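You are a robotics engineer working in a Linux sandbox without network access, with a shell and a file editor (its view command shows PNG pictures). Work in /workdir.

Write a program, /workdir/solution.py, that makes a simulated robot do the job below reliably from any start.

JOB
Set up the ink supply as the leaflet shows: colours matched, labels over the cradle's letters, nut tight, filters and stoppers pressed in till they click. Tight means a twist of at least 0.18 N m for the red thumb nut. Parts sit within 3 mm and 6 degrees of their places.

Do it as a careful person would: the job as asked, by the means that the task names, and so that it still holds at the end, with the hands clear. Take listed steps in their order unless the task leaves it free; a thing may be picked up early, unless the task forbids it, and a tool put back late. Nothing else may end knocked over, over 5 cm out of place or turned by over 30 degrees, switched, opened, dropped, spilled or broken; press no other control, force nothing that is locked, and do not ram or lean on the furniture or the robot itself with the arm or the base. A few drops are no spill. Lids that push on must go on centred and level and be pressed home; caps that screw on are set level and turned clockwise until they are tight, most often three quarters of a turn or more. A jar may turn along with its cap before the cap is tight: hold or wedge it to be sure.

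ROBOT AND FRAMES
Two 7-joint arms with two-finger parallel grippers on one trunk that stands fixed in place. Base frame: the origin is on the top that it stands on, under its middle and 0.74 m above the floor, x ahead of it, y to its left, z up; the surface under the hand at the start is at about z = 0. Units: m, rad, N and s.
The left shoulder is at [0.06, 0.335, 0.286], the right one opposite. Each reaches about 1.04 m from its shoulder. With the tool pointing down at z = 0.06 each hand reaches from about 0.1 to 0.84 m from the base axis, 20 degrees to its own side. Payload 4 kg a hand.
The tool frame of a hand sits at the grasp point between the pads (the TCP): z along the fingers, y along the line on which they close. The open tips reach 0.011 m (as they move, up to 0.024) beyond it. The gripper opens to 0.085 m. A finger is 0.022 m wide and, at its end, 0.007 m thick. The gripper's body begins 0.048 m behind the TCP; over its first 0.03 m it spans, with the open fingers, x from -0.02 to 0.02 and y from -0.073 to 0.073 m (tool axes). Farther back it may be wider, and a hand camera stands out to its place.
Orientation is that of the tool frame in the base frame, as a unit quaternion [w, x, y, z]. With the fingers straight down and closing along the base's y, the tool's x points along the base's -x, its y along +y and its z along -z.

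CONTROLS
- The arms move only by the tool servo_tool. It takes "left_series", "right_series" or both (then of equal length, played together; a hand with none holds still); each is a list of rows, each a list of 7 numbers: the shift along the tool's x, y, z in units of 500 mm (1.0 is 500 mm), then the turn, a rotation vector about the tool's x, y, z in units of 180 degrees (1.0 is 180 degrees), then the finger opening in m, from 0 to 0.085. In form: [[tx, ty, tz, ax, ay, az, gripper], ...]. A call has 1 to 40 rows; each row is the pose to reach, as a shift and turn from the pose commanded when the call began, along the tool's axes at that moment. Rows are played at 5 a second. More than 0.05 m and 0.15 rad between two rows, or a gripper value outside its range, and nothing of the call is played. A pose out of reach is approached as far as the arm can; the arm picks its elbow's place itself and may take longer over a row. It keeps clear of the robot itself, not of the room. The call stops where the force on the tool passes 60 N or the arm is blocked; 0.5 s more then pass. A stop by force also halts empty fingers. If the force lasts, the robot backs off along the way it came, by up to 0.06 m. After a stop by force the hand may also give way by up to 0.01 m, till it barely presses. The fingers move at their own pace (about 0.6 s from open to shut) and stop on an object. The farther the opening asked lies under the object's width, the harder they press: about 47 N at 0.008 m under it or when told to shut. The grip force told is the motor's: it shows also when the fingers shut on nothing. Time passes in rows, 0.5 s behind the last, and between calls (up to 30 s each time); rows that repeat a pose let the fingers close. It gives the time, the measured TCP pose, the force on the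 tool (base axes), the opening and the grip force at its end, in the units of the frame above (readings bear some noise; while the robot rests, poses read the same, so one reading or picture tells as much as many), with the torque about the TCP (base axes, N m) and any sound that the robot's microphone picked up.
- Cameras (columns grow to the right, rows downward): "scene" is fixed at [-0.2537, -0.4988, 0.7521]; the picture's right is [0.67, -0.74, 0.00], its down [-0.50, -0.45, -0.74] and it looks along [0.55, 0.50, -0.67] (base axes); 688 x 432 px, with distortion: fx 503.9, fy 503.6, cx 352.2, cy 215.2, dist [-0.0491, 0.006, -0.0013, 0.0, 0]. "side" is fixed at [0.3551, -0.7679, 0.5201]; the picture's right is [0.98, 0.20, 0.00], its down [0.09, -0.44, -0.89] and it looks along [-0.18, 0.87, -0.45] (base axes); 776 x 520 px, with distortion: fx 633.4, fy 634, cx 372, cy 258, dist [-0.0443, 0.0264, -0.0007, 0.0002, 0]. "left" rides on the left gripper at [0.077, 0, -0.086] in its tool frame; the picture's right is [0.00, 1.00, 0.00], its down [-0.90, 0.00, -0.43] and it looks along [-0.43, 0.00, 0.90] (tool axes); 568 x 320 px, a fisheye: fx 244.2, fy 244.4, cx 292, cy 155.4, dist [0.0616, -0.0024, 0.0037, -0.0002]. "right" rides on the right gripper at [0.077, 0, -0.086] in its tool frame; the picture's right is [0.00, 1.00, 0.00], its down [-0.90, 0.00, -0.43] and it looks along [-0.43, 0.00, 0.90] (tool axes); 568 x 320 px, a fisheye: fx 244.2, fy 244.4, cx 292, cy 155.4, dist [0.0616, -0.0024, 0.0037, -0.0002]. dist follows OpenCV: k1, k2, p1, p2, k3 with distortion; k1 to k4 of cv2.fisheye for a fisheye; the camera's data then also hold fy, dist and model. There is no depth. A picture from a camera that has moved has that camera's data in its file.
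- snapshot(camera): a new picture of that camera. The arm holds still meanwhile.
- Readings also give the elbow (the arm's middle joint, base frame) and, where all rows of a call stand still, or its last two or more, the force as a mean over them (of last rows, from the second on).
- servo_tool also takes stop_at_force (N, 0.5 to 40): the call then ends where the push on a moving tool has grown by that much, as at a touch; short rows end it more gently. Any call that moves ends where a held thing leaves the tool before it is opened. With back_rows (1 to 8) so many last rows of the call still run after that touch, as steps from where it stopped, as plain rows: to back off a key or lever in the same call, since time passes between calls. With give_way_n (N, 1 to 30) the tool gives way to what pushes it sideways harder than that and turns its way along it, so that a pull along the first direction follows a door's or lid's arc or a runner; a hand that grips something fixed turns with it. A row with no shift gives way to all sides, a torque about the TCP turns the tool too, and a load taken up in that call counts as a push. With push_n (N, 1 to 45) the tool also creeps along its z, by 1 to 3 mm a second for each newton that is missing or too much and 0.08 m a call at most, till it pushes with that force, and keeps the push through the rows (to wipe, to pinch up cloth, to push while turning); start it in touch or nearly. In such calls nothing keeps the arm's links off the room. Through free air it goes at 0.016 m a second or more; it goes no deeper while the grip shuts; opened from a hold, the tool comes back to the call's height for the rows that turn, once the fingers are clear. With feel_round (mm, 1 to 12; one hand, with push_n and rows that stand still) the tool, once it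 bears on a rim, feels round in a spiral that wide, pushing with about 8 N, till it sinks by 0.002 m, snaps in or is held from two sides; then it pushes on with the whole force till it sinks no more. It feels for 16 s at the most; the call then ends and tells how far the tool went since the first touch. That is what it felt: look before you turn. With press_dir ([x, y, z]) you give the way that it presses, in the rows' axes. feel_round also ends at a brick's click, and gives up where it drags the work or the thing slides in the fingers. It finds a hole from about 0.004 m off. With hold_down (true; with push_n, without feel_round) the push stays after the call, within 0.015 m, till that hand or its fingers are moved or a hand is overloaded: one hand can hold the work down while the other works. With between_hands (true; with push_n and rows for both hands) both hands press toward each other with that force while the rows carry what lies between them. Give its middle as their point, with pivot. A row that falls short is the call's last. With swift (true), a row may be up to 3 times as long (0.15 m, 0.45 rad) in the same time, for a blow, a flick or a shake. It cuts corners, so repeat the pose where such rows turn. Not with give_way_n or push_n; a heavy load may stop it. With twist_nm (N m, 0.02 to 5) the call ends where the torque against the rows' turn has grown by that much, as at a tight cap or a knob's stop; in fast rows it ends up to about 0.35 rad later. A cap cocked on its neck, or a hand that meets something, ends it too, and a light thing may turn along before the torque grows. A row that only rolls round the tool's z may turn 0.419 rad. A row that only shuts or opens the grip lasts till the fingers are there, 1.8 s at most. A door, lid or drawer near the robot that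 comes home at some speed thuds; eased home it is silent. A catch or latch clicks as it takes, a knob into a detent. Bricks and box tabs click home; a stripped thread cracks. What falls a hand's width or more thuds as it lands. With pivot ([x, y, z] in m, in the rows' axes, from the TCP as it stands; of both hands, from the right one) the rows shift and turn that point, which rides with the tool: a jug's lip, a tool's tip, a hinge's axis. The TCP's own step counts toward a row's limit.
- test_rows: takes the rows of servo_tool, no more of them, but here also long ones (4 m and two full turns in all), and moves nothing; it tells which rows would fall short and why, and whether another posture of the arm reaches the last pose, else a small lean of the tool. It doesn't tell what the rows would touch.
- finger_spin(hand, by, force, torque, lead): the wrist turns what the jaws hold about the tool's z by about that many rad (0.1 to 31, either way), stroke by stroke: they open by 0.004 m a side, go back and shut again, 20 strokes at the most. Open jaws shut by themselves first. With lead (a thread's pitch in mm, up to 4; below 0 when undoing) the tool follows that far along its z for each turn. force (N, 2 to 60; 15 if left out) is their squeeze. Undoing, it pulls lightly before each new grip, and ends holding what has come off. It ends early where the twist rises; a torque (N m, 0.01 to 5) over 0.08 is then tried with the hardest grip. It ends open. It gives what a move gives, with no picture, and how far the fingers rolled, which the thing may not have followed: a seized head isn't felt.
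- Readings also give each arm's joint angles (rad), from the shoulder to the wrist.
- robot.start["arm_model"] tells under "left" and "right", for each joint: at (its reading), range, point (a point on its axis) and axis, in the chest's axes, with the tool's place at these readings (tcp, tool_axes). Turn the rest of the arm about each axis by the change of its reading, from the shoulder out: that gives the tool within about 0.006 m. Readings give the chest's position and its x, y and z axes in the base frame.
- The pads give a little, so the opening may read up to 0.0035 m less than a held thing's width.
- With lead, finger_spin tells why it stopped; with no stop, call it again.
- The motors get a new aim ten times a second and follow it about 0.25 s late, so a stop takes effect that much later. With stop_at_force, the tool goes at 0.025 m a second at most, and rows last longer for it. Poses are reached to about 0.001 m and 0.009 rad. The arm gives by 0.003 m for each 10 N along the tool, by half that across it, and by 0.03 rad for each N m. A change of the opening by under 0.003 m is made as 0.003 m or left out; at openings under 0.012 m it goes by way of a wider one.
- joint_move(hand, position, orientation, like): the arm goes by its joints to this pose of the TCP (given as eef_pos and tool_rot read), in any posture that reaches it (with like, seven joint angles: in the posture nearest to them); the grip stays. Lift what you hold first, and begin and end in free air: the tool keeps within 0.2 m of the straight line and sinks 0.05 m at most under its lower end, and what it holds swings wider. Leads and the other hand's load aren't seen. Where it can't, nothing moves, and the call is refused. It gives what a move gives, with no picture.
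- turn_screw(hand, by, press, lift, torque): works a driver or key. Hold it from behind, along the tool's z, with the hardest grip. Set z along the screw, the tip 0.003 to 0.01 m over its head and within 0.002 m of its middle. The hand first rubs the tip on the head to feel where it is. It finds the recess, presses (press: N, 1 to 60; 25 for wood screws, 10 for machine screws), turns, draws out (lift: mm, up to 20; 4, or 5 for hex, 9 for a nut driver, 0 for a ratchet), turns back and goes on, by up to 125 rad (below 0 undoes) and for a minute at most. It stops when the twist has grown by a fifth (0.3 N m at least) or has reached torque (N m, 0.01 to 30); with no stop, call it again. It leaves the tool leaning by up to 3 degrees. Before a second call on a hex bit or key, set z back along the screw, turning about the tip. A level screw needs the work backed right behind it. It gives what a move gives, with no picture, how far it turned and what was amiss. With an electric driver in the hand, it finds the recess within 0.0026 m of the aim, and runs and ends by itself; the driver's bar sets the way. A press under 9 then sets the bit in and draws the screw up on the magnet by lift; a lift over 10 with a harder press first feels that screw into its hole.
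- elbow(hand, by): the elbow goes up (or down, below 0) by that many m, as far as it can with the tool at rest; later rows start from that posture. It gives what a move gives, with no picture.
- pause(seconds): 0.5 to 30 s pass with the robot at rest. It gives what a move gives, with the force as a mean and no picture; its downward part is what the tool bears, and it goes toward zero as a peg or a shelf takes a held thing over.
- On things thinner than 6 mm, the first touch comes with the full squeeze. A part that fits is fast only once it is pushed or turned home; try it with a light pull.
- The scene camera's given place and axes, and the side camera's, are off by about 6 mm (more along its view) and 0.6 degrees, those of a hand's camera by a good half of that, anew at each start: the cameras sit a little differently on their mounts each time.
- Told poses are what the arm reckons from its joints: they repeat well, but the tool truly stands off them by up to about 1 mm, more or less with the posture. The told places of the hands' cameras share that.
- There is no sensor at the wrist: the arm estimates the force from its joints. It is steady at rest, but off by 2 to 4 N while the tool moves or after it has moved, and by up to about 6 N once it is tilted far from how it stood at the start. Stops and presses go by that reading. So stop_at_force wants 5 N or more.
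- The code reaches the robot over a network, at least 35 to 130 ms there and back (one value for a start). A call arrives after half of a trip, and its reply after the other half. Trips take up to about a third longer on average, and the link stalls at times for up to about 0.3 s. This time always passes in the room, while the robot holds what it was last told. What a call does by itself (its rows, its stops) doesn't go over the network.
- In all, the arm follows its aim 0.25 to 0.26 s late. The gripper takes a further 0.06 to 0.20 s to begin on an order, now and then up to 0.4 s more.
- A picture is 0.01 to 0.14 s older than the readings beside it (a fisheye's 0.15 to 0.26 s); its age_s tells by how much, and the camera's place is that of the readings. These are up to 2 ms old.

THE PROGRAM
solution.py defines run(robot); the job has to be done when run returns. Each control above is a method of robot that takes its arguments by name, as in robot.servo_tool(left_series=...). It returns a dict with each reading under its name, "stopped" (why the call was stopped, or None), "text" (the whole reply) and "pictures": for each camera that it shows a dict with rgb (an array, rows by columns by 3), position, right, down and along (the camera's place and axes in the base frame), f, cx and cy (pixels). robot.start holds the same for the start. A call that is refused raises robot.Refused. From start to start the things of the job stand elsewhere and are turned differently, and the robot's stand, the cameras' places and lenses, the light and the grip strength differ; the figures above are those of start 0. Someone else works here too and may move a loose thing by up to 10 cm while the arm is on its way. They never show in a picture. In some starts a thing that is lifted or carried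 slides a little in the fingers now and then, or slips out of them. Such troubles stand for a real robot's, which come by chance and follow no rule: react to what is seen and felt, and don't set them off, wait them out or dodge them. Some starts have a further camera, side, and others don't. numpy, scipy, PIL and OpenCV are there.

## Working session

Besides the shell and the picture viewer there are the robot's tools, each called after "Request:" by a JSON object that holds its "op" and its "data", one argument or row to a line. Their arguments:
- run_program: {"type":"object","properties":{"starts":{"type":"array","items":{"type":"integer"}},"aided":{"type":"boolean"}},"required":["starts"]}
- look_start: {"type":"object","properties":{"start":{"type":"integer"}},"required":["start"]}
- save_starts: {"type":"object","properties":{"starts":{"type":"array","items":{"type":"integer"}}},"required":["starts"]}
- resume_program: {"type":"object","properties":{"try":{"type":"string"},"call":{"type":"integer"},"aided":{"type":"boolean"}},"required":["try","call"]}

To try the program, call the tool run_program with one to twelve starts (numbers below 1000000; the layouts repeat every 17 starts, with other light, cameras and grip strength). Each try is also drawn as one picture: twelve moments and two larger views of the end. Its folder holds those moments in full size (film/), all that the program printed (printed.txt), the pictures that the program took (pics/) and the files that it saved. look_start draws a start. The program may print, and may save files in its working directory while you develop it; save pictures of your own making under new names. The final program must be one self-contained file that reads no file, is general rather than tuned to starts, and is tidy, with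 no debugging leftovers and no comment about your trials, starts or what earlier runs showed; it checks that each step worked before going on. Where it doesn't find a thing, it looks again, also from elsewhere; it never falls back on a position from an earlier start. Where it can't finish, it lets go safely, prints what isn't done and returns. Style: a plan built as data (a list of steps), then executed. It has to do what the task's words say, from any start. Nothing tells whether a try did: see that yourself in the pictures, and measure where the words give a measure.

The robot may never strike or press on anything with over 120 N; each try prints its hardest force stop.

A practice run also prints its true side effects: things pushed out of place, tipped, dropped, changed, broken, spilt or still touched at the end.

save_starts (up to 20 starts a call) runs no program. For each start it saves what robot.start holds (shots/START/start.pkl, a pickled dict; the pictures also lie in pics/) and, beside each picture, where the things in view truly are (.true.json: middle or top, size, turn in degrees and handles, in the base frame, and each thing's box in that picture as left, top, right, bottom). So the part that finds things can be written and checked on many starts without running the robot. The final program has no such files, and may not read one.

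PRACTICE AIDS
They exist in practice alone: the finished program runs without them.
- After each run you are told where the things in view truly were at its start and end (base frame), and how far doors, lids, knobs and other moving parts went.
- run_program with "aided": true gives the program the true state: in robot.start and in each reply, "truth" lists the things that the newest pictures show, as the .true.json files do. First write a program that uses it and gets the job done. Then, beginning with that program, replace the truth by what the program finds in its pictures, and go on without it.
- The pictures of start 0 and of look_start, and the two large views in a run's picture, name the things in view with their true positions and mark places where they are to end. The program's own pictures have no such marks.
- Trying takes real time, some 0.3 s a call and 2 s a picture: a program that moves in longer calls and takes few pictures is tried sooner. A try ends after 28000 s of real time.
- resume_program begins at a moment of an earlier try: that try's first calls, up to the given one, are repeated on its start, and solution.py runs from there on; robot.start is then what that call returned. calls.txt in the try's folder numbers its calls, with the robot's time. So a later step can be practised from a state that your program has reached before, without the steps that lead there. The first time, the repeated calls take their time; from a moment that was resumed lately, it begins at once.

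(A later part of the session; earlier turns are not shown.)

```bash
cd /workdir && cat src/f_pilot.py
```

```text
# ---------------------------------------------------------------- moving about

CRUISE = 0.165      # the hand and its load cross the table no lower than this
# Directions in which the camera of an upright hand sees past the fingers.
SIGHTS = unit([(0.1, -0.5, -1), (0.1, 0.5, -1), (0, 0, -1), (0.62, 0, -1), (0.45, -0.45, -1), (0.45, 0.45, -1)])


def hand_body(opening, load=None, hold=None):
    hand = finger_body(int(round(opening / MM))) + WRIST_BODY
    return hand if load is None else hand + shape_body(load.kind.shape).placed(hold)


def raised(pose, hand, extra=0.0):
    """The pose lifted straight up to where the hand may cross the table."""
    return pose.shifted(Z * (max(CRUISE - pose(hand.points)[:, 2].min(), 0) + extra))


def eye_pose(target, distance, heading, pitch, aside):
    """The tool pose whose camera looks at the target, pitched from straight down toward the heading.

    The target shows `aside` rad from the picture's middle, away from the fingers."""
    sight = turn(Z * heading) @ turn(-pitch * Y)
    lean = np.arcsin(-CAMERA_MOUNT.R[0, 2]) - aside
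    R = sight @ turn(lean * Y) @ DOWN
    return Pose(R, target + distance * sight[:, 2] - R @ CAMERA_MOUNT.p)


class Pilot:
    """Takes the hands from place to place, one at a time, clear of everything known."""

    def __init__(self, robot, bench):
        self.link, self.bench = Link(robot), bench
        self.arms = [Arm(self.link, hand) for hand in HANDS]
        self.crew = list(self.arms)     # the arms that can reach the work
        self.active = None
        self.snags = []                 # (arm, pose) of aims that were not reached

    @property
    def carrier(self):
        """The arm that holds a part, if any."""
        return next((arm for arm in self.arms if arm.load), None)

    def other(self, arm):
        return self.arms[arm is self.arms[0]]

    def park_pose(self, arm):
        side = np.sign(arm.chain.shoulder[1])
        return Pose(turn(-Z * side * 2.6) @ DOWN, (0.2, side * 0.72, 0.3))

    def ease(self, arm, pose, hand, before):
        """How awkward it is to come down on this pose from the joint angles `before`, and the angles there."""
        q, strain = arm.chain.postures(pose)
        snags = sum(other is arm and np.less(pose.gap(snag), (0.03, 0.15)).all() for other, snag in self.snags)
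        costs = strain + 0.15 * np.abs(q - before).max(1, initial=0) + 2 * snags
        for k in np.argsort(costs)[:3]:
            if arm.chain.follow(q[k], pose, raised(pose, hand)) is not None:
                return costs[k], q[k]
        return np.inf, before

    def engage(self, arm):
        """Put the other arm aside before this one works."""
        if self.active is not arm:
            self.park(self.other(arm))
            self.active = arm

    def park(self, arm):
        if arm.pose.gap(self.park_pose(arm))[0] > 0.02:
            self._travel(arm, self.park_pose(arm))

    def travel(self, arm, target, opening=None, onward=None):
        """Bring the tool to a pose in free air, in a posture from which it can go on to `onward`."""
        self.engage(arm)
        with self.noting_snag(arm, onward or target):
            self._travel(arm, target, opening, onward)

    @contextmanager
    def noting_snag(self, arm, pose):
        """Make the pose less welcome from now on if the work there goes wrong, other than by a dropped load."""
        try:
            yield
        except Trouble:
            self.snags += [(arm, pose)] * (arm.holds or not arm.load)
            raise

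    def _travel(self, arm, target, opening=None, onward=None):
        opening = arm.opening if opening is None else opening
        hand = hand_body(max(arm.width, opening), arm.load, arm.hold)
        other = self.other(arm)
        obstacles = self.bench.obstacles(arm.load, min(target.p, arm.pose.p, key=lambda p: p[2])) + body(other.chain.limbs(other.joints), 0.1)
        if not self._straight(arm, target, onward or target, hand, obstacles):
            start, route = self._route(arm, target, onward or target, hand, obstacles)
            if start.gap(arm.pose)[0] > 0.004:
                self._expect(arm, arm.glide(start), start)
            for end, last in route:
                for pose, posture in arm.chain.stages(arm.joints, last) + [(end, last)]:
                    self._sweep(arm, pose, posture)
        self._expect(arm, arm.glide(target, opening, rest=3), target)

    def _sweep(self, arm, pose, posture):
        """A move by the joints, made in halves if it is refused as a whole."""
        try:
            reply = arm.sweep(pose, posture)
        except Trouble:
            if np.abs(posture - arm.joints).max() < 0.3:
                raise
            middle = (posture + arm.joints) / 2
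            self._sweep(arm, arm.chain.place(middle)[2], middle)
            return self._sweep(arm, pose, posture)
        self._expect(arm, reply, pose)

    @staticmethod
    def _expect(arm, reply, pose):
        distance, turning = arm.pose.gap(pose)
        if reply["stopped"] or distance > 0.008 or turning > 0.06:
            raise Trouble(f"the {arm.hand} hand fell short of its aim ({reply['stopped'] or 'out of reach'})")

    @staticmethod
    def _straight(arm, target, onward, hand, obstacles):
        """Whether a short straight move will do."""
        start = arm.pose
        distance, turning = start.gap(target)
        if distance > 0.35 or turning > 1.1:
            return False
        q = arm.chain.follow(arm.joints, start, target)
        if q is None or arm.chain.follow(q, target, onward) is None:
            return False
        shares = np.linspace(0, 1, 3 + int(distance / 0.015 + turning / 0.1))
        gaps = [obstacles.gap(hand.placed(between(start, target, share))) for share in shares]
        return min(gaps) >= min(0.015, gaps[0] - 0.001, gaps[-1] - 0.001)

    def _route(self, arm, target, onward, hand, obstacles):
        """Where to rise to, and the moves by the joints that lead from there to above the target."""
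        def lifts(pose, q, origin):
            """The places over the pose that can be reached straight from the origin."""
            heights = [raised(pose, hand, extra) for extra in (0, 0.06, 0.14)]
            heights += [between(pose, heights[0], 0.6), pose]
            found = [(high, q if high.gap(origin)[0] < 0.004 else arm.chain.follow(q, origin, high)) for high in heights]
            return [(rank, high, top) for rank, (high, top) in enumerate(found) if top is not None]

        postures, strain = arm.chain.postures(onward)
        costs = strain + 0.15 * np.abs(postures - arm.joints).max(1, initial=0)
        ways = [(costs[k] + 0.2 * (rank + other_rank), start, first, end, last)
                for rank, start, first in lifts(arm.pose, arm.joints, arm.pose)
                for k in np.argsort(costs)[:9:2] for other_rank, end, last in lifts(target, postures[k], onward)]
        ways.sort(key=lambda way: way[0])
        for detour in (False, True):
            for _, start, first, end, last in ways[:12 if detour else 40]:
                for stops in self._waypoints(arm, first, last) if detour else [[]]:
                    route = stops + [(end, last)]
                    legs = zip([first] + [q for _, q in route], [q for _, q in route])
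                    if all(self._sweep_is_clear(arm.chain, a, b, hand, obstacles) for a, b in legs):
                        return start, route
        raise Trouble(f"no clear way for the {arm.hand} arm")

    @staticmethod
    def _waypoints(arm, first, last):
        """Single stops high over the table, those on the shortest detours first."""
        side, stops = np.sign(arm.chain.shoulder[1]), []
        for y, spin in itertools.product((-0.1, 0.15, 0.4), spins(6)):
            pose = Pose(spin.R @ DOWN, (0.33, side * y, 0.36))
            q, strain = arm.chain.postures(pose)
            stops += [(np.abs(q[k] - first).max() + np.abs(q[k] - last).max(), pose, q[k]) for k in np.argsort(strain)[:1]]
        return [[stop[1:]] for stop in sorted(stops, key=lambda stop: stop[0])[:6]]

    @staticmethod
    def _sweep_is_clear(chain, a, b, hand, obstacles):
        def room(joints, _, tool):
            forearm = obstacles.solids.distance(np.linspace(joints[3], joints[5], 5)).min() - 0.06
            return min(obstacles.gap(hand.placed(tool)), forearm)

        placed = [chain.place(q) for q in np.linspace(a, b, 3 + int(np.abs(b - a).max() / 0.08))]
        needed = np.clip(min(room(*placed[0]), room(*placed[-1])) - 0.003, 0.004, 0.025)
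        return all(room(*place) >= needed for place in placed)

    def watch(self, target, distances, but=None, wish=lambda sights: 0):
        """Two pictures of a point from directions well apart, taken with the hand upright where that is easiest.

        `wish` gives a further cost for the directions of sight."""
        hand, obstacles, screens = hand_body(OPEN), self.bench.obstacles(), self.bench.screens(but)
        options = []
        for arm, distance, spin in itertools.product(self.crew, distances, spins(12)):
            R, sights = spin.R @ DOWN, spin(SIGHTS)
            poses = [Pose(R, target - distance * sight - R @ CAMERA_MOUNT.p) for sight in sights]
            costs = [self.ease(arm, pose, hand, arm.joints)[0] + 3 * screens.hide(pose(CAMERA_MOUNT.p), [target])[0]
                     for pose in poses]
            for picks in map(list, itertools.combinations(range(len(poses)), 2)):
                narrow = max(1 - angle(*sights[picks]), 0)
                cost = max(costs[k] for k in picks) + 2.5 * narrow + wish(sights[picks]) + 15 * distance
                options.append((cost + 0.8 * (arm is not self.active), arm, [poses[k] for k in picks]))
        is_free = lru_cache(None)(lambda pose: obstacles.gap(hand.placed(pose)) > 0.02)
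        for cost, arm, poses in sorted(options, key=lambda option: option[0]):
            if cost < np.inf and all(map(is_free, poses)):
                poses.sort(key=lambda pose: pose.gap(arm.pose)[0])
                return [self.look_from(arm, pose, poses[-1]) for pose in poses]
        views = [view for heading in (0, 90, 180, 270)
                 for view in self.gaze(target, distances[1], [(heading + aside, 25) for aside in (0, 30, -30)])]
        if len(views) < 2:
            raise Trouble("no place from which to look")
        return views

    def gaze(self, target, distance, ways, arms=None, aside=0.18, screens=None):
        """A list with one picture centred on the target, by the easiest (heading, pitch); empty if none can be had."""
        arms = [self.carrier] if self.carrier else arms or self.crew
        obstacles, screens, options = self.bench.obstacles(), screens or Solids(), []
        for arm, (rank, (heading, pitch)) in itertools.product(arms, enumerate(ways)):
            hand, pose = arm.body(OPEN), eye_pose(target, distance, heading * DEG, pitch * DEG, aside)
            if obstacles.gap(hand.placed(pose)) > 0.012 and not screens.hide(pose(CAMERA_MOUNT.p), [target])[0]:
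                cost = self.ease(arm, pose, hand, arm.joints)[0] + 0.5 * rank + 0.8 * (arm is not self.active)
                options += [(cost, arm, pose)] * int(cost < np.inf)
        for _, arm, pose in sorted(options, key=lambda option: option[0])[:3]:
            with suppress(Trouble):
                return [self.look_from(arm, pose)]
        return []

    def look_from(self, arm, pose, onward=None):
        self.travel(arm, pose, None if arm.load else OPEN, onward)
        view = arm.look()
        if arm.load:
            view.fingers += arm.load.kind.shape.solids.grown(3 * MM).placed(arm.load_pose)
        return view
```

```bash
cd /workdir && cat src/g_grips.py
```

```text
# ---------------------------------------------------------------- choosing how to move a part

@dataclass(eq=False)
class Grip:
    tool: Pose              # the tool in the part's frame
    width: float
    cost: float
    final: bool = True      # whether the part can be fitted in this grip, not just moved
    margin: float = 0.012   # how much wider the fingers are on their way to the part
    give: float = 0.0       # how much narrower the part may get by turning between them

    @property
    def opening(self):
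        return self.width + self.margin


@dataclass
class Transfer:
    cost: float = np.inf
    arm: Arm = None
    start: Pose = None
    grip: Grip = None
    goal: Pose = None
    final: bool = False     # whether the goal is the part's seat, or only a rest on the way


def stances(kind, pose):
    """The frames that describe the part equally well; a lying round part has its x upward."""
    if kind in (BAR, NUT) and pose.R[2, 2] < 0:
        pose = pose @ OVERTURN
    if not kind.round:
        return [pose]
    if lies(pose):
        return [pose @ upright((0, 0, 0), np.arctan2(pose.R[2, 1], pose.R[2, 0]))]
    return [pose @ spin for spin in spins(12)]


def grips_at(tips, pointing, closing, width, cost, *more):
    """The two grips, camera to either side, that put the middle between the finger tips at `tips`."""
    return [Grip(Pose(np.c_[np.cross(y, pointing), y, pointing], tips - pointing * tip_reach(width)), width, cost, *more)
            for y in (closing, -closing)]


def leaning_grips(kind, lean, along, corner, cost):
    """Grips across a round part with the hand leaning from its z toward its x.

    The edge of the tips crosses the axis `along` it toward -z, `corner` from that edge's far end."""
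    pointing, edge = -np.cos(lean) * Z - np.sin(lean) * X, np.cos(lean) * X - np.sin(lean) * Z
    return grips_at(-along * Z + (11 * MM - corner) * edge, pointing, Y, 2 * kind.radius, cost)


@lru_cache(None)
def lying_grips(kind):
    """Grips from the upper end of a plug that lies on its side; they let it be stood up."""
    grips = []
    for lean in np.array([33, 41, 50, 62, 75, 89]) * DEG:
        for along, spare, cost in ((2.2, 2, 0.8), (2.2, 3.5, 1.4), (0, 2, 2.3)):
            corner = (kind.radius - spare * MM) / np.cos(lean)
            beyond = max(corner - 22 * MM, 0) * np.sin(lean)
            grips += leaning_grips(kind, lean, along * MM + beyond, corner, cost + abs(lean - 40 * DEG))
    return grips


@lru_cache(None)
def standing_grips(kind):
    if kind is NUT:
        return [leaning_grips(kind, 0, along * MM, 11 * MM, 0.3 * (4 - along))[0] for along in (4, 1)]
    return [grip for lean, along, corner in ((0, 2.2, 11), (0.3, 2, 17), (0.55, 1, 17.5))
            for grip in leaning_grips(kind, lean, along * MM, corner * MM, 2 * lean)]


def pinches(kind, pose):
    """Grips from any side on a round part, however it lies; they are good only for moving it."""
    points, grips, up = kind.shape.solids.skin(0.001), [], pose.R[2]
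    for heading in np.arange(0, 180, 15) * DEG:
        closing = turn(up * heading) @ unit(np.cross(up, Z) if lies(pose) else np.cross(up, X))
        across = points @ closing
        width = np.ptp(across)
        touches = np.array([points[side * across > (side * across).max() - 0.4 * MM].mean(0) for side in (1, -1)])
        skew = angle(touches[0] - touches[1], closing)
        for lean in np.array([0, 15, -15, 28, -28, 40, -40, 52, -52]) * DEG if skew < 0.5 else []:
            pointing = turn(closing * lean) @ -up
            edge = np.cross(closing, pointing)
            play = 8.5 * MM - np.ptp(touches @ edge) / 2
            for depth, aside, margin in itertools.product((4.5, 2.7), (0, 1, -1), (12, 7)):
                tips = touches.mean(0) + pointing * (np.ptp(touches @ pointing) / 2 + depth * MM) + aside * play * edge
                cost = 2 + 3 * skew + abs(lean) + 0.7 * abs(aside) + 0.4 * (4.5 - depth) + 0.2 * (12 - margin)
                grips += grips_at(tips, pointing, closing, width, cost, False, margin * MM, width - 2 * kind.radius)
    return grips


@lru_cache(None)
def tank_grips():
    """By the upper end, to fit it; or anywhere else, from any side, to move it."""
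    grips, ways = [], ((Y, 0.048), (X, 0.030))
    for (closing, width), lean, depth in itertools.product(ways, np.arange(-60, 61, 15) * DEG, (14, 5)):
        pointing = turn(closing * lean) @ -Z
        grips += grips_at((28 * Z + depth * pointing) * MM, pointing, closing, width, 2 * abs(lean) + (14 - depth) / 10)
    for (closing, width), lean, z in itertools.product(ways, np.arange(0, 360, 22.5) * DEG, (0, 18, -18, 36, -36)):
        pointing = turn(closing * lean) @ -Z
        for depth, margin in ((10, 12), (-2, 12), (-2, 7), (-13, 12))[:4 if closing is X else 3]:
            cost = 1 + abs(z) / 24 + (10 - depth) / 20 + 0.2 * (12 - margin)
            tips = (z * Z + depth * pointing) * MM
            if abs(tips[2] - 0.006 * pointing[2]) < 0.038:
                grips += grips_at(tips, pointing, closing, width, cost, False, margin * MM)
    return grips


@lru_cache(None)
def bar_grips():
    """Across its width; or across its height, so as to tip it back when it lies on its side."""
    grips = []
    for x, lean in itertools.product((0, 0.02, -0.02, 0.053, -0.053), (0, 0.25, -0.25, 0.5, -0.5)):
        cost = 20 * abs(x) + 4 * abs(lean)
        grips += grips_at(x * X + (8 * abs(np.sin(lean)) - 3) * MM * Z, turn(Y * lean) @ -Z, Y, 0.014, cost)
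        for side in (Y, -Y):
            grips += grips_at(x * X + 2 * MM * side, turn(Z * lean) @ side, Z, 0.010, cost, False)
    return grips


def grips_for(kind, pose, final):
    """(frame, grip) for each grip on a part that has this pose; with `final`, only those that it can be fitted in."""
    frames = stances(kind, pose)
    if not kind.round:
        grips = tank_grips() if kind is TANK else bar_grips()
    elif lies(pose):
        grips = [] if kind is NUT else lying_grips(kind)
    else:
        grips = standing_grips(kind) if frames[0].R[2, 2] > 0 else []
    spare = [(frames[0], grip) for grip in pinches(kind, frames[0])] if kind.round and not final else []
    return [(frame, grip) for frame in frames for grip in grips if grip.final or not final] + spare


def rest_attitudes(kind, pose):
    """(cost, turn) for the ways in which a part may be put down, to be taken afresh."""
    if kind in PLUGS:
        return [(0, spin.R @ turn(-Y * np.pi / 2)) for spin in spins(10)]
    if kind is NUT:
        return [(0, spin.R @ R) for spin in spins(8) for R in (np.eye(3), OVERTURN.R)]
    rests = [(0, spin.R) for spin in spins(8)]
    if kind is TANK and pose.R[2, 2] < 0.8:
        axis = np.argmax(np.abs(pose.R[2, :2]))
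        rests += [(2, spin.R @ swing(pose.R[:, axis] * np.sign(pose.R[2, axis]), Z) @ pose.R) for spin in spins(8)]
    if kind is BAR and lies(pose):
        rests += [(2, spin.R @ turn(X * roll)) for spin in spins(4) for roll in (0.6, -0.6)]
    return rests


def crowding(obstacles, own, tool, grip):
    """How tight it is for the hand to come down to a grip, or to leave it; infinite where it would touch."""
    room = obstacles.gap(hand_body(grip.width).placed(tool))
    for lift in (0, 0.015, 0.035, 0.06):
        if room < 1.2 * MM:
            return np.inf
        hand = hand_body(grip.opening).placed(tool.shifted(lift * Z))
        room = min(room, obstacles.gap(hand), own.gap(hand))
    return np.inf if room < 1.2 * MM else max(1 - room / 0.004, 0)


class Planner:
    """Chooses the arm, the grip and the goal for the next move of one part."""

    def __init__(self, pilot, bench, part):
        self.pilot, self.bench, self.part = pilot, bench, part
        self.obstacles, self.body = bench.obstacles(part), shape_body(part.kind.shape)
        turns = spins({TANK: 1, BAR: 2, NUT: 12}.get(part.kind, 24))
        self.seat = bench.place_of(part)
        self.seats = [(0, self.seat @ spin) for spin in turns]
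        if part.kind in PLUGS:      # a plug may be let go half way in, where the fingers cannot follow it
            self.seats += [(4, pose.shifted(3.7 * MM * Z)) for _, pose in self.seats]
        self.seating = lru_cache(None)(lambda arm, grip: self.placing(arm, grip, self.seats, arm.joints))

    def plan(self, afresh=False):
        """The move to the part's seat, or else to a rest from where that is possible."""
        best = Transfer() if afresh else self.fitting(self.ways(True))
        if best.cost > 7:
            ways = self.ways(False)
            for rests in self.rests() if ways else []:
                best = min(best, self.resting(ways, rests), key=lambda move: move.cost)
                if best.cost < ways[0][0] + 7:
                    break
        if best.arm is None:
            raise Trouble(f"no way of moving the {self.part.name} is clear")
        return best

    def in_place(self, grip):
        """How to get at the part with this grip where it sits in its seat."""
        frames = [(0, self.seat.shifted(Z * (self.part.pose.p[2] - self.seat.p[2])) @ spin) for spin in spins(12)]
        moves = []
        for arm in self.pilot.crew:
            cost, frame = self.placing(arm, grip, frames, arm.joints)
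            moves.append(Transfer(cost + 0.8 * (arm is not self.pilot.active), arm, frame, grip))
        best = min(moves, key=lambda move: move.cost)
        if best.start is None:
            raise Trouble(f"the {self.part.name} cannot be got at")
        return best

    def ways(self, final):
        """The ways of having the part in a hand: as it is held already, or else by taking it where it lies."""
        arm = self.pilot.carrier
        if arm is None:
            return self.pickings(self.part.pose, final)
        grip = replace(arm.grasp, tool=arm.hold.inv())
        return [(0, arm, None, grip, arm.joints)] * (grip.final or not final)

    def pickings(self, pose, final):
        """(cost, arm, start, grip, joint angles) for each way of taking the part at this pose, easiest first."""
        obstacles, own = self.bench.obstacles(self.part, pose.p), self.body.placed(pose)
        ways = []
        for start, grip in sorted(grips_for(self.part.kind, pose, final), key=lambda item: item[1].cost):
            tool = start @ grip.tool
            arms = [arm for arm in self.pilot.crew if tool.R[2, 2] < -0.3 and len(arm.chain.postures(tool)[0])]
            cost = grip.cost + crowding(obstacles, own, tool, grip) if arms else np.inf
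            for arm in arms if cost < np.inf else []:
                strain, q = self.pilot.ease(arm, tool, hand_body(grip.width), arm.joints)
                ways += [(cost + strain + 0.8 * (arm is not self.pilot.active), arm, start, grip, q)] * int(strain < np.inf)
            if len(ways) > 400:
                break
        return sorted(ways, key=lambda way: way[0])

    def placing(self, arm, grip, goals, before, best=(np.inf, None)):
        """The easiest of the (cost, pose) goals for the part held in this grip, with its whole cost."""
        hand = hand_body(grip.width, self.part, grip.tool.inv())
        for cost, goal in goals:
            tool = goal @ grip.tool
            if cost < best[0] and tool.R[2, 2] < (-0.3 if lies(goal) else 0.1):
                cost += arm.chain.postures(tool)[1].min(initial=np.inf) / 2
                cost += crowding(self.obstacles, self.body.placed(goal), tool, grip) if cost < best[0] else 0
                cost += self.pilot.ease(arm, tool, hand, before)[0] / 2 if cost < best[0] else 0
                best = (cost, goal) if cost < best[0] else best
        return best

    def fitting(self, ways):
        """The best move to the seat by one of these ways of taking the part."""
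        best = Transfer()
        for cost, arm, start, grip, _ in ways:
            more, goal = self.seating(arm, grip) if cost < best.cost else (np.inf, None)
            if cost + more < best.cost:
                best = Transfer(cost + more, arm, start, grip, Pose(goal.R, self.seat.p), True)
        return best

    def resting(self, ways, rests):
        """The best move to one of the rests; the search ends once a few are known."""
        best, patience = Transfer(), np.inf
        for cost, arm, start, grip, q in ways:
            more, goal = self.placing(arm, grip, rests, q, (best.cost - cost, None))
            if goal is not None:
                best, patience = Transfer(cost + more, arm, start, grip, goal), min(patience, 40)
            patience -= 1
            if patience < 0:
                break
        return best

    def onward(self, pose):
        """What it would cost to fit the part from this pose; at most the price of yet another rest."""
        return min(self.fitting(self.pickings(pose, True)).cost, 10)

    def rests(self):
        """Lists of (cost, pose) at which the part may be put down, one list for each place."""
        kind, pose = self.part.kind, self.part.pose or self.pilot.carrier.load_pose
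        for spot in self.free_spots():
            flat = [(cost, Pose(R, spot + Z * kind.height(R))) for cost, R in rest_attitudes(kind, pose)]
            flat = [(cost + self.onward(rest), rest) for cost, rest in flat]
            rests = [(cost + 400 * drop, rest.shifted(Z * drop)) for cost, rest in flat for drop in (0, 0.003, 0.006)]
            yield sorted(rests, key=lambda rest: rest[0])

    def free_spots(self):
        """Places on the board with the most room round them."""
        bench, spots = self.bench, []
        grid = bench.board([(x, y, BOARD_TOP) for x in np.arange(-0.1, 0.11, 0.02) for y in np.arange(-0.26, 0.27, 0.02)])
        room = (bench.screens(self.part) + bench.room() + BOARD.solids[1:].placed(bench.board)).distance(grid + 0.008 * Z)
        needed = min(np.linalg.norm(self.body.points, axis=1).max() + 0.008, 0.9 * room.max())
        for k in np.argsort(0.1 * np.linalg.norm(grid - (0.4, 0, 0), axis=1) - np.minimum(room, 0.1)):
            if room[k] > needed and all(np.linalg.norm(grid[k] - spot) > 0.07 for spot in spots):
                spots.append(grid[k])
        return spots[:4]
```

```bash
cd /workdir && cat src/h_finder.py
```

```text
# ---------------------------------------------------------------- finding things

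SEEN = 0.22     # the least score of a fit that counts
LOW = 0.058     # what is spotted higher than this lies on top of something
LOOSE, FLAT = freedom(4, 8), freedom((4, 4, 0.2), (0.1, 0.1, 8))
NUDGES = np.array(list(itertools.product((-1, 0, 1), repeat=3)))
ANY_WAY = [(0, 0), (180, 0), (30, 15), (-30, 15), (90, 10), (-90, 10)]
# Distance and (heading, pitch) choices of the pictures that tell how a camera sits on its mount.
LENS_VIEWS = [(0.33, ANY_WAY), (0.2, [(0, 15), (-25, 25)]), (0.2, [(90, 25), (-90, 25), (60, 30), (-60, 30)]),
              (0.2, [(180, 15), (150, 10), (-150, 10)])]
LENS_VIEWS_AFAR = [(0.2, [(heading + aside, pitch) for pitch in (35, 48) for aside in (0, 12, -12)])
                   for heading in (-90, -50, -130, 90, 50, 130)]
# Rounds of searching: the camera's height, and the spots that it looks at, from the board's middle.
ROUNDS = [(0.3, [(0.01, 0.33), (-0.04, 0.17), (0.03, 0), (0.03, -0.17), (0.01, -0.34), (-0.11, -0.33), (-0.11, -0.16)]),
          (0.29, [(x, s * y) for x, s in ((0.1, 1), (-0.12, -1)) for y in (-0.4, -0.2, 0, 0.15, 0.3)]),
          (0.38, [(x, s * y) for x, s in ((-0.25, 1), (0, -1), (0.18, 1)) for y in (-0.6, -0.3, 0, 0.3, 0.5)])]


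class Finder:
    """Keeps the bench up to date from pictures."""

    def __init__(self, pilot, bench):
        self.pilot, self.bench = pilot, bench
        self.surveyed = False
        self.cradle_moved = False
        self.mirages = []       # places where a part seemed to be and was not

    def survey(self):
        """Find the board and the cradle, learn how the cameras sit, and find the parts; later only a moved cradle."""
        bench, pilot = self.bench, self.pilot
        if self.cradle_moved:
            self.find_cradle(self.sweep(*ROUNDS[0]))
            self.note_cradle(self.fit_cradle(bench.cradle, self.view_cradle()))
            self.cradle_moved = False
        if self.surveyed:
            return
        pilot.crew = list(pilot.arms)
        self.find_board()
        views = self.sweep(*ROUNDS[0])
        bench.board = (find_board(views) or Fit(bench.board, 0, 0)).pose
        self.find_cradle(views)
        for arm in (pilot.active, pilot.other(pilot.active)):
            views += self.tune_lens(arm, [view for view in views if view.lens is arm.lens])
        self.read_letters(views)
        self.search(bench.parts, [view for view in views if any(view.lens is arm.lens for arm in pilot.crew)])
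        self.surveyed = True

    def find_board(self):
        views = []
        for x, y in ((0.33, 0.15), (0.33, -0.3), (0.4, -0.05), (0.3, -0.6), (0.3, 0.5)):
            views += self.pilot.gaze(np.array([x, y, 0]), 0.52, ANY_WAY)
            fit = find_board(views) if len(views) > 1 else None
            if fit:
                self.bench.board = fit.pose
                return
        raise Trouble("the kit board is not to be seen")

    def sweep(self, height, spots):
        return [view for x, y in spots for view in self.pilot.gaze(self.bench.board.p + (x, y, 0), height, ANY_WAY)]

    def tune_lens(self, arm, earlier):
        """Calibrate this arm's camera on the cradle; an arm that cannot get there is left out of the work."""
        bench, middle = self.bench, self.bench.cradle((0, 0, 0.04))
        views = []
        for distance, ways in LENS_VIEWS + LENS_VIEWS_AFAR:
            views += self.pilot.gaze(middle, distance, ways, [arm]) if len(views) < 4 else []
        if len(views) < 3:
            self.pilot.crew = [other for other in self.pilot.crew if other is not arm]
            return []
        things = [(CRADLE, bench.cradle, bench.screens(cradle=False)), (BOARD, bench.board, bench.screens())]
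        bench.cradle, bench.board = (upright((*pose.p[:2], z), pose.yaw)
                                     for pose, z in zip(calibrate(arm.lens, views + earlier, things), (BOARD_TOP, 0)))
        return views

    def fit_cradle(self, guess, views):
        """The fit of the cradle from this guess, with the fitted parts taken along as screens."""
        shift = guess @ (self.bench.cradle or guess).inv()
        screens = sum((part.kind.shape.solids.placed(shift @ part.pose) for part in self.bench.parts if part.fitted), TRUNK)
        nearest = sorted(views, key=lambda view: view.pixel_size(guess.p))[:4]
        return refine(CRADLE, guess, nearest, freedom((8, 8, 0.3), (0.03, 0.03, 5)), screens, (6, 4, 3, 2, 2))

    def note_cradle(self, fit):
        """Follow the small shifts of the cradle, by a fit that is well borne out."""
        if fit.support > 0.4 and fit.count > 100:
            self.bench.move_cradle(fit.pose)

    def find_cradle(self, views):
        """Find the cradle by its slots or by a tank in it; its letters face the way they did, if that is known."""
        bench = self.bench
        guesses = cradle_guesses(views, bench.board)
        if bench.cradle:
            guesses = [bench.cradle] + [g if g.R[:, 0] @ bench.cradle.R[:, 0] > 0 else g @ HALF_TURN for g in guesses]
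        for tank in [part for part in bench.parts if part.fitted and part.kind is TANK and part.colour != "black"][:2]:
            for point, yaw in itertools.product(self.candidates(tank, views, [0.09], TRUNK)[:1], np.arange(-42, 43, 6)):
                guesses.append(upright((*point[:2], tank.pose.p[2]), bench.cradle.yaw + yaw * DEG) @ tank.seat.inv())
        best = max((self.fit_cradle(guess, views) for guess in guesses), key=lambda fit: fit.support)
        if best.support < 0.15:
            raise Trouble("the cradle is not to be seen")
        bench.move_cradle(best.pose)

    def read_letters(self, views):
        """Settle which long side of the cradle bears the coloured letters."""
        cradle, views = self.bench.cradle, list(views)
        for side in (90, -90, 60, -120, None):
            votes = letter_votes(cradle, views) - letter_votes(cradle @ HALF_TURN, views)
            if abs(votes) > 0.6:
                self.bench.cradle = cradle if votes > 0 else cradle @ HALF_TURN
                return
            if side:
                ways = [(cradle.yaw / DEG + side + aside, pitch) for aside in (0, 30, -30) for pitch in (35, 22)]
                views += self.pilot.gaze(cradle((0, 0, 0.03)), 0.33, ways)
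        raise Trouble("the cradle's letters are not to be seen")

    def search(self, wanted, views=None):
        """Look over the table, farther afield each round, till the wanted parts are found; check the rest as well."""
        bench, seen = self.bench, []
        for number, (height, spots) in enumerate(ROUNDS):
            seen += views if views and not number else self.sweep(height, spots)
            seen += [] if views or number else self.view_cradle()
            self.find_cradle(seen)
            for part in bench.parts:
                if part.pose and not part.fitted and 0 < self.confirm(part, seen, part.pose).support < 0.6 * SEEN:
                    part.pose = None
            self.spot_all(seen, wide=number > 0)
            if all(part.pose for part in wanted):
                return

    def spot_all(self, views, wide):
        """Big before small and coloured before black, since what is known no longer misleads; then once more."""
        for parts in ([part for part in self.bench.parts if part.kind in kinds] for kinds in ((TANK,), (BAR, NUT), PLUGS)):
            for again, part in itertools.product((False, True), sorted(parts, key=lambda part: part.colour == "black")):
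                if part.pose is None and all(arm.load is not part for arm in self.pilot.arms):
                    self.spot(part, views, wide, again)

    def spot(self, part, views, wide, thorough):
        """Take the best fit among the likely places; `thorough` first adds nearer pictures of the likeliest."""
        bench = self.bench
        known = bench.screens(part).grown(3 * MM) + (Solids() if wide else bench.room().grown(-0.01))
        heights = (0.025, 0.055, 0.085) if part.kind is TANK else (0.008, 0.017, 0.026, 0.06, 0.112)
        points = self.candidates(part, views, heights, known)[:2 if thorough else 10 if wide else 6]
        for point, heading in itertools.product(points, (0, 120, -120)) if thorough else []:
            views += self.pilot.gaze(point, 0.25, [(heading + aside, 18) for aside in (0, 30, -30)])
        merit, seat = SEEN, [bench.place_of(part).p] if part.offered else []
        for point in seat + points:
            fit = self.recognise(part, views, point, thorough)
            doubts = sum(other is part.kind and np.linalg.norm(place - fit.pose.p) < 0.015 for other, place in self.mirages)
            if fit.support * 0.7 ** doubts > merit:
                part.pose, merit = fit.pose, fit.support * 0.7 ** doubts
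            if merit > 0.42:
                break

    def candidates(self, part, views, heights, known):
        """Points, likeliest first, at which the views agree on a patch of the part's colour outside what is known."""
        kind, board, cell = part.kind, self.bench.board.p, 0.003
        xs, ys = board[0] + np.arange(-0.45, 0.3, cell), board[1] + np.arange(-0.7, 0.6, cell)
        images = [(view, view.likeness(part.colour, kind.size), view.shadow(known)) for view in views]
        astray = np.hypot(np.maximum(np.abs(xs - board[0]) - 0.14, 0)[:, None], np.maximum(np.abs(ys - board[1]) - 0.31, 0))
        spread, found = (0.011 if kind in (TANK, BAR) else 0.004) / cell, []
        for z in heights:
            flat = [view.plan_view(image, z, xs, ys, hidden) for view, image, hidden in images]
            share = sum(image * valid for image, valid in flat) / (sum(valid for _, valid in flat) + 1.0)
            merit = cv2.GaussianBlur(share ** 2, (0, 0), spread) - 0.7 * cv2.GaussianBlur(share ** 2, (0, 0), 3 * spread)
            for i, j in np.argwhere((merit == cv2.dilate(merit, np.ones((7, 7)))) & (merit > 0.015)):
                point = np.array([xs[i], ys[j], z])
                gap = known.distance([point])[0]
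                if gap > -3 * MM and (z < LOW or part.fitted or gap < 0.4 * kind.size + 0.01):
                    found.append((merit[i, j] / (1 + astray[i, j] / 0.05), point))
        points = []
        for _, point in sorted(found, key=lambda item: -item[0]):
            if all(np.linalg.norm(point - other) > kind.slack + 0.01 for other in points):
                points.append(point)
        return points

    def evidence(self, part, views, point):
        """The nearest views that show the point, each with its image of what speaks for the part and against it."""
        screens, around = self.bench.screens(part), point + 0.4 * part.kind.slack * np.array([X, -X, Y, -Y, Z, 0 * Z])
        views = [view for view in views if view.sees(around, screens).sum() >= 3]
        return [(view, (view.likeness(part.colour, part.kind.size) - 0.4) * ~in_front(view, screens, point))
                for view in sorted(views, key=lambda view: view.pixel_size(point))[:5]]

    def scored(self, part, evidence, guess, stiffness):
        """The fit from this guess, scored by its edges and its colour together."""
        shape, views = part.kind.shape, [view for view, _ in evidence]
        reaches = (8, 6, 4, 3, 2, 2) if part.kind is TANK else (4, 3, 2.5, 2, 2)
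        fit = refine(shape, guess, views, stiffness, self.bench.screens(part), reaches)
        return Fit(fit.pose, 1e-3 + fit.support * np.sqrt(max(coverage(shape, fit.pose, evidence), 0)), fit.count)

    def confirm(self, part, views, guess):
        """The fit from a pose at which the part has been seen; its score is zero if no view shows the place."""
        evidence = self.evidence(part, views, guess.p)
        return self.scored(part, evidence, guess, freedom((2, 2, 0.3), (0.5, 0.5, 3))) if evidence else Fit(guess, 0.0, 0)

    def rested(self, kind, pose):
        """The pose laid exactly on the surface under it, or None if it is far from standing or lying flat there."""
        axis = np.argmax(np.abs(pose.R[2]))
        up = pose.R[:, axis] * np.sign(pose.R[2, axis])
        if kind.round and lies(pose):
            up = unit(Z - pose.R[:, 2] * pose.R[2, 2])
        R = swing(up, Z) @ pose.R
        heights = self.bench.levels(pose.p) + kind.height(R)
        z = heights[np.abs(heights - pose.p[2]).argmin()]
        return Pose(R, (*pose.p[:2], z)) if angle(up, Z) < 28 * DEG and abs(z - pose.p[2]) < 6 * MM else None

    def polished(self, part, evidence, guess):
        """The fit from this guess, or the one flat on the surface if that does about as well."""
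        fit = self.scored(part, evidence, guess, LOOSE)
        flat = self.rested(part.kind, fit.pose)
        flat = flat and self.scored(part, evidence, flat, FLAT)
        return flat if flat and flat.support > 0.85 * fit.support else fit

    def recognise(self, part, views, point, thorough=False):
        """The best fit of the part near the point, however it lies; if it is weak, `thorough` tries harder."""
        kind, evidence = part.kind, self.evidence(part, views, point)
        if len(evidence) < 2:
            return Fit(upright(point), 0.0, 0)
        floors = np.r_[self.bench.levels(point), 0.012]
        if point[2] > LOW:
            floors = np.r_[floors[floors > point[2] - kind.size], point[2] - np.linspace(0.003, kind.size / 2 + 0.005, 8)]
        guesses = silhouettes(kind.shape, kind.attitudes, point, kind.slack, floors, evidence)
        flat = list(filter(None, (self.rested(kind, guess) for guess in guesses if np.abs(guess.R[2]).max() > 0.99)))
        known = list(filter(None, (part.pose, part.offered and self.bench.place_of(part))))
        fits = [self.scored(part, evidence, guess, LOOSE) for guess in guesses[:6] + known]
        fits += [self.scored(part, evidence, guess, FLAT) for guess in flat[:3]]
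        if thorough and max(fit.support for fit in fits) < 0.5:
            fits += [self.scored(part, evidence, guess.shifted(0.1 * kind.size * way), FLAT)
                     for guess in flat[:8] for way in (0 * X, X, -X, Y, -Y)]
            for step in (16 * DEG, 11 * DEG, 6 * DEG):
                nearby = np.array([turn(step * way) @ guess.R for guess in guesses[:4] for way in NUDGES])
                guesses = silhouettes(kind.shape, nearby, point, kind.slack, floors, evidence)
                fits += [self.scored(part, evidence, guess, LOOSE) for guess in guesses[:3]]
        best = max(fits, key=lambda fit: fit.support)
        return max((self.polished(part, evidence, best.pose @ twin) for twin in (Pose(), kind.twin) if twin),
                   key=lambda fit: fit.support + (0.1 * self.label_votes(part, fit.pose, views) if kind is TANK else 0))

    def label_votes(self, tank, pose, views):
        return label_votes(pose, views, self.bench.screens(tank))

    def close_views(self, part):
        """Pictures of the part from close by; of a tank, such that a narrow side shows."""
        def wish(sights):
            return 4 * max(0.35 - np.abs(sights @ part.pose.R[:, 1]).max(), 0) * (part.kind is TANK)

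        return self.pilot.watch(part.middle, (0.15, 0.19, 0.25) if part.kind.round else (0.2, 0.24, 0.3), part, wish)

    def locate(self, part):
        """Find out exactly how a loose part lies, searching for it if it is not where it was."""
        for _ in range(4):
            if part.pose is None:
                self.search([part])
            if part.pose is None:
                break
            views = self.close_views(part)
            if np.linalg.norm(part.pose.p - self.bench.cradle.p) < 0.16:
                self.note_cradle(self.fit_cradle(self.bench.cradle, views))
            fit = self.recognise(part, views, part.middle, thorough=True)
            if fit.support > SEEN:
                moved = np.linalg.norm(fit.pose.p - part.pose.p) > 0.008
                part.pose = fit.pose
                if not moved:
                    return views + (self.tell_ends(part) if part.kind is FILTER else [])
            else:
                self.mirages.append((part.kind, part.pose.p))
                part.pose = None
        raise Trouble(f"the {part.name} is not to be found")

    def tell_ends(self, part):
        """Settle which end of a lying filter is the longer, chamfered one, from very close and side on."""
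        axis, views, votes = part.pose.R[:, 2], [], 0.0
        heading, screens = np.arctan2(axis[1], axis[0]) / DEG, self.bench.screens(part)
        for distance, side in itertools.product((0.065, 0.085, 0.11), (90, -90)) if lies(part.pose) else []:
            ways = [(heading + side + aside, pitch) for pitch in (35, 22, 5) for aside in (0, 20, -20)]
            for view in self.pilot.gaze(part.pose.p, distance, ways, aside=0.42, screens=screens):
                here, turned = (refine(part.kind.shape, part.pose @ twin, [view], freedom((2, 2, 0.5), (1, 1, 4)), screens,
                                       (7, 4, 3, 2, 2)) for twin in (Pose(), OVERTURN))
                views, votes = views + [view], votes + here.support - turned.support
            if len(views) >= 3 or len(views) and abs(votes) > 0.09:
                break
        if votes < 0:
            part.pose = part.pose @ OVERTURN
        return views

    def view_cradle(self):
        """Pictures of the cradle from its two long sides and from above."""
        cradle, views = self.bench.cradle, []
        for side, pitches in ((90, (40, 25)), (-90, (40, 25)), (0, (0, 12))):
            ways = [(cradle.yaw / DEG + side + aside, pitch) for aside in (0, 30, -30, 60, -60) for pitch in pitches]
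            views += self.pilot.gaze(cradle((0, 0, 0.085)), 0.21, ways if side else ANY_WAY)
        return views

    def inspect(self, parts):
        """Look the fitted parts over, the doubtful ones from close by; returns those that are not in their seats."""
        bench, views = self.bench, self.view_cradle()
        self.note_cradle(self.fit_cradle(bench.cradle, views))
        for part in parts:
            backward = part.kind is TANK and self.label_votes(part, part.pose, views) < 0
            if backward or self.confirm(part, views, part.pose).support < SEEN:
                part.fitted = False
                self.locate(part)
                if bench.sits(part, 3 * MM):
                    part.pose, part.fitted = bench.place_of(part), True
        return [part for part in parts if not part.fitted]

    def in_hand(self, arm, view):
        """See how the load really sits between the pads; it may have slid or turned there."""
        shape, tool, taken = arm.load.kind.shape, view.tool, arm.grasp.tool.inv()
        stiffness, screens, best = freedom((0.8, 0.4, 0.8), (0.5, 3, 0.5), tool.R), self.bench.screens(), (-np.inf, None)
        for dx, dz, tilt in itertools.product((0, 3, -3), (0, 3, 6, -3), (0, 9, -9)):
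            start = tool @ Pose(turn(Y * tilt * DEG), (dx * MM, 0, dz * MM)) @ arm.hold
            fit = refine(shape, tool @ taken, [view], stiffness, screens, (4, 3, 2, 2), start)
            merit = fit.support * (1 - 0.025 * np.hypot(dx, dz) - 0.005 * abs(tilt))
            best = max(best, (merit, fit), key=lambda item: item[0])
        arm.hold = tool.inv() @ best[1].pose
        return best[1]

    def base_in(self, view, arm):
        """The pose, as this view shows it, of the cradle or tank that the arm's load goes into."""
        bench, part = self.bench, arm.load
        load = part.kind.shape.solids.grown(1.5 * MM).placed(arm.load_pose)
        fit = refine(CRADLE, bench.cradle, [view], freedom((2, 2, 0.7), (0.15, 0.15, 1)), bench.screens(cradle=False) + load,
                     (7, 5, 3.5, 2.5, 2, 2))
        cradle = fit
        if part.base:
            fit = refine(TANK.shape, fit.pose @ bench.cradle.inv() @ part.base.pose, [view],
                         freedom((0.8, 0.8, 0.4), (0.2, 0.2, 0.7)), bench.screens(part.base) + load, (4, 3, 2, 2))
        if fit.support < 0.33:
            self.cradle_moved = True
            raise Trouble(f"the seat of the {part.name} is not where it was")
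        self.note_cradle(cradle)
        return fit.pose
```

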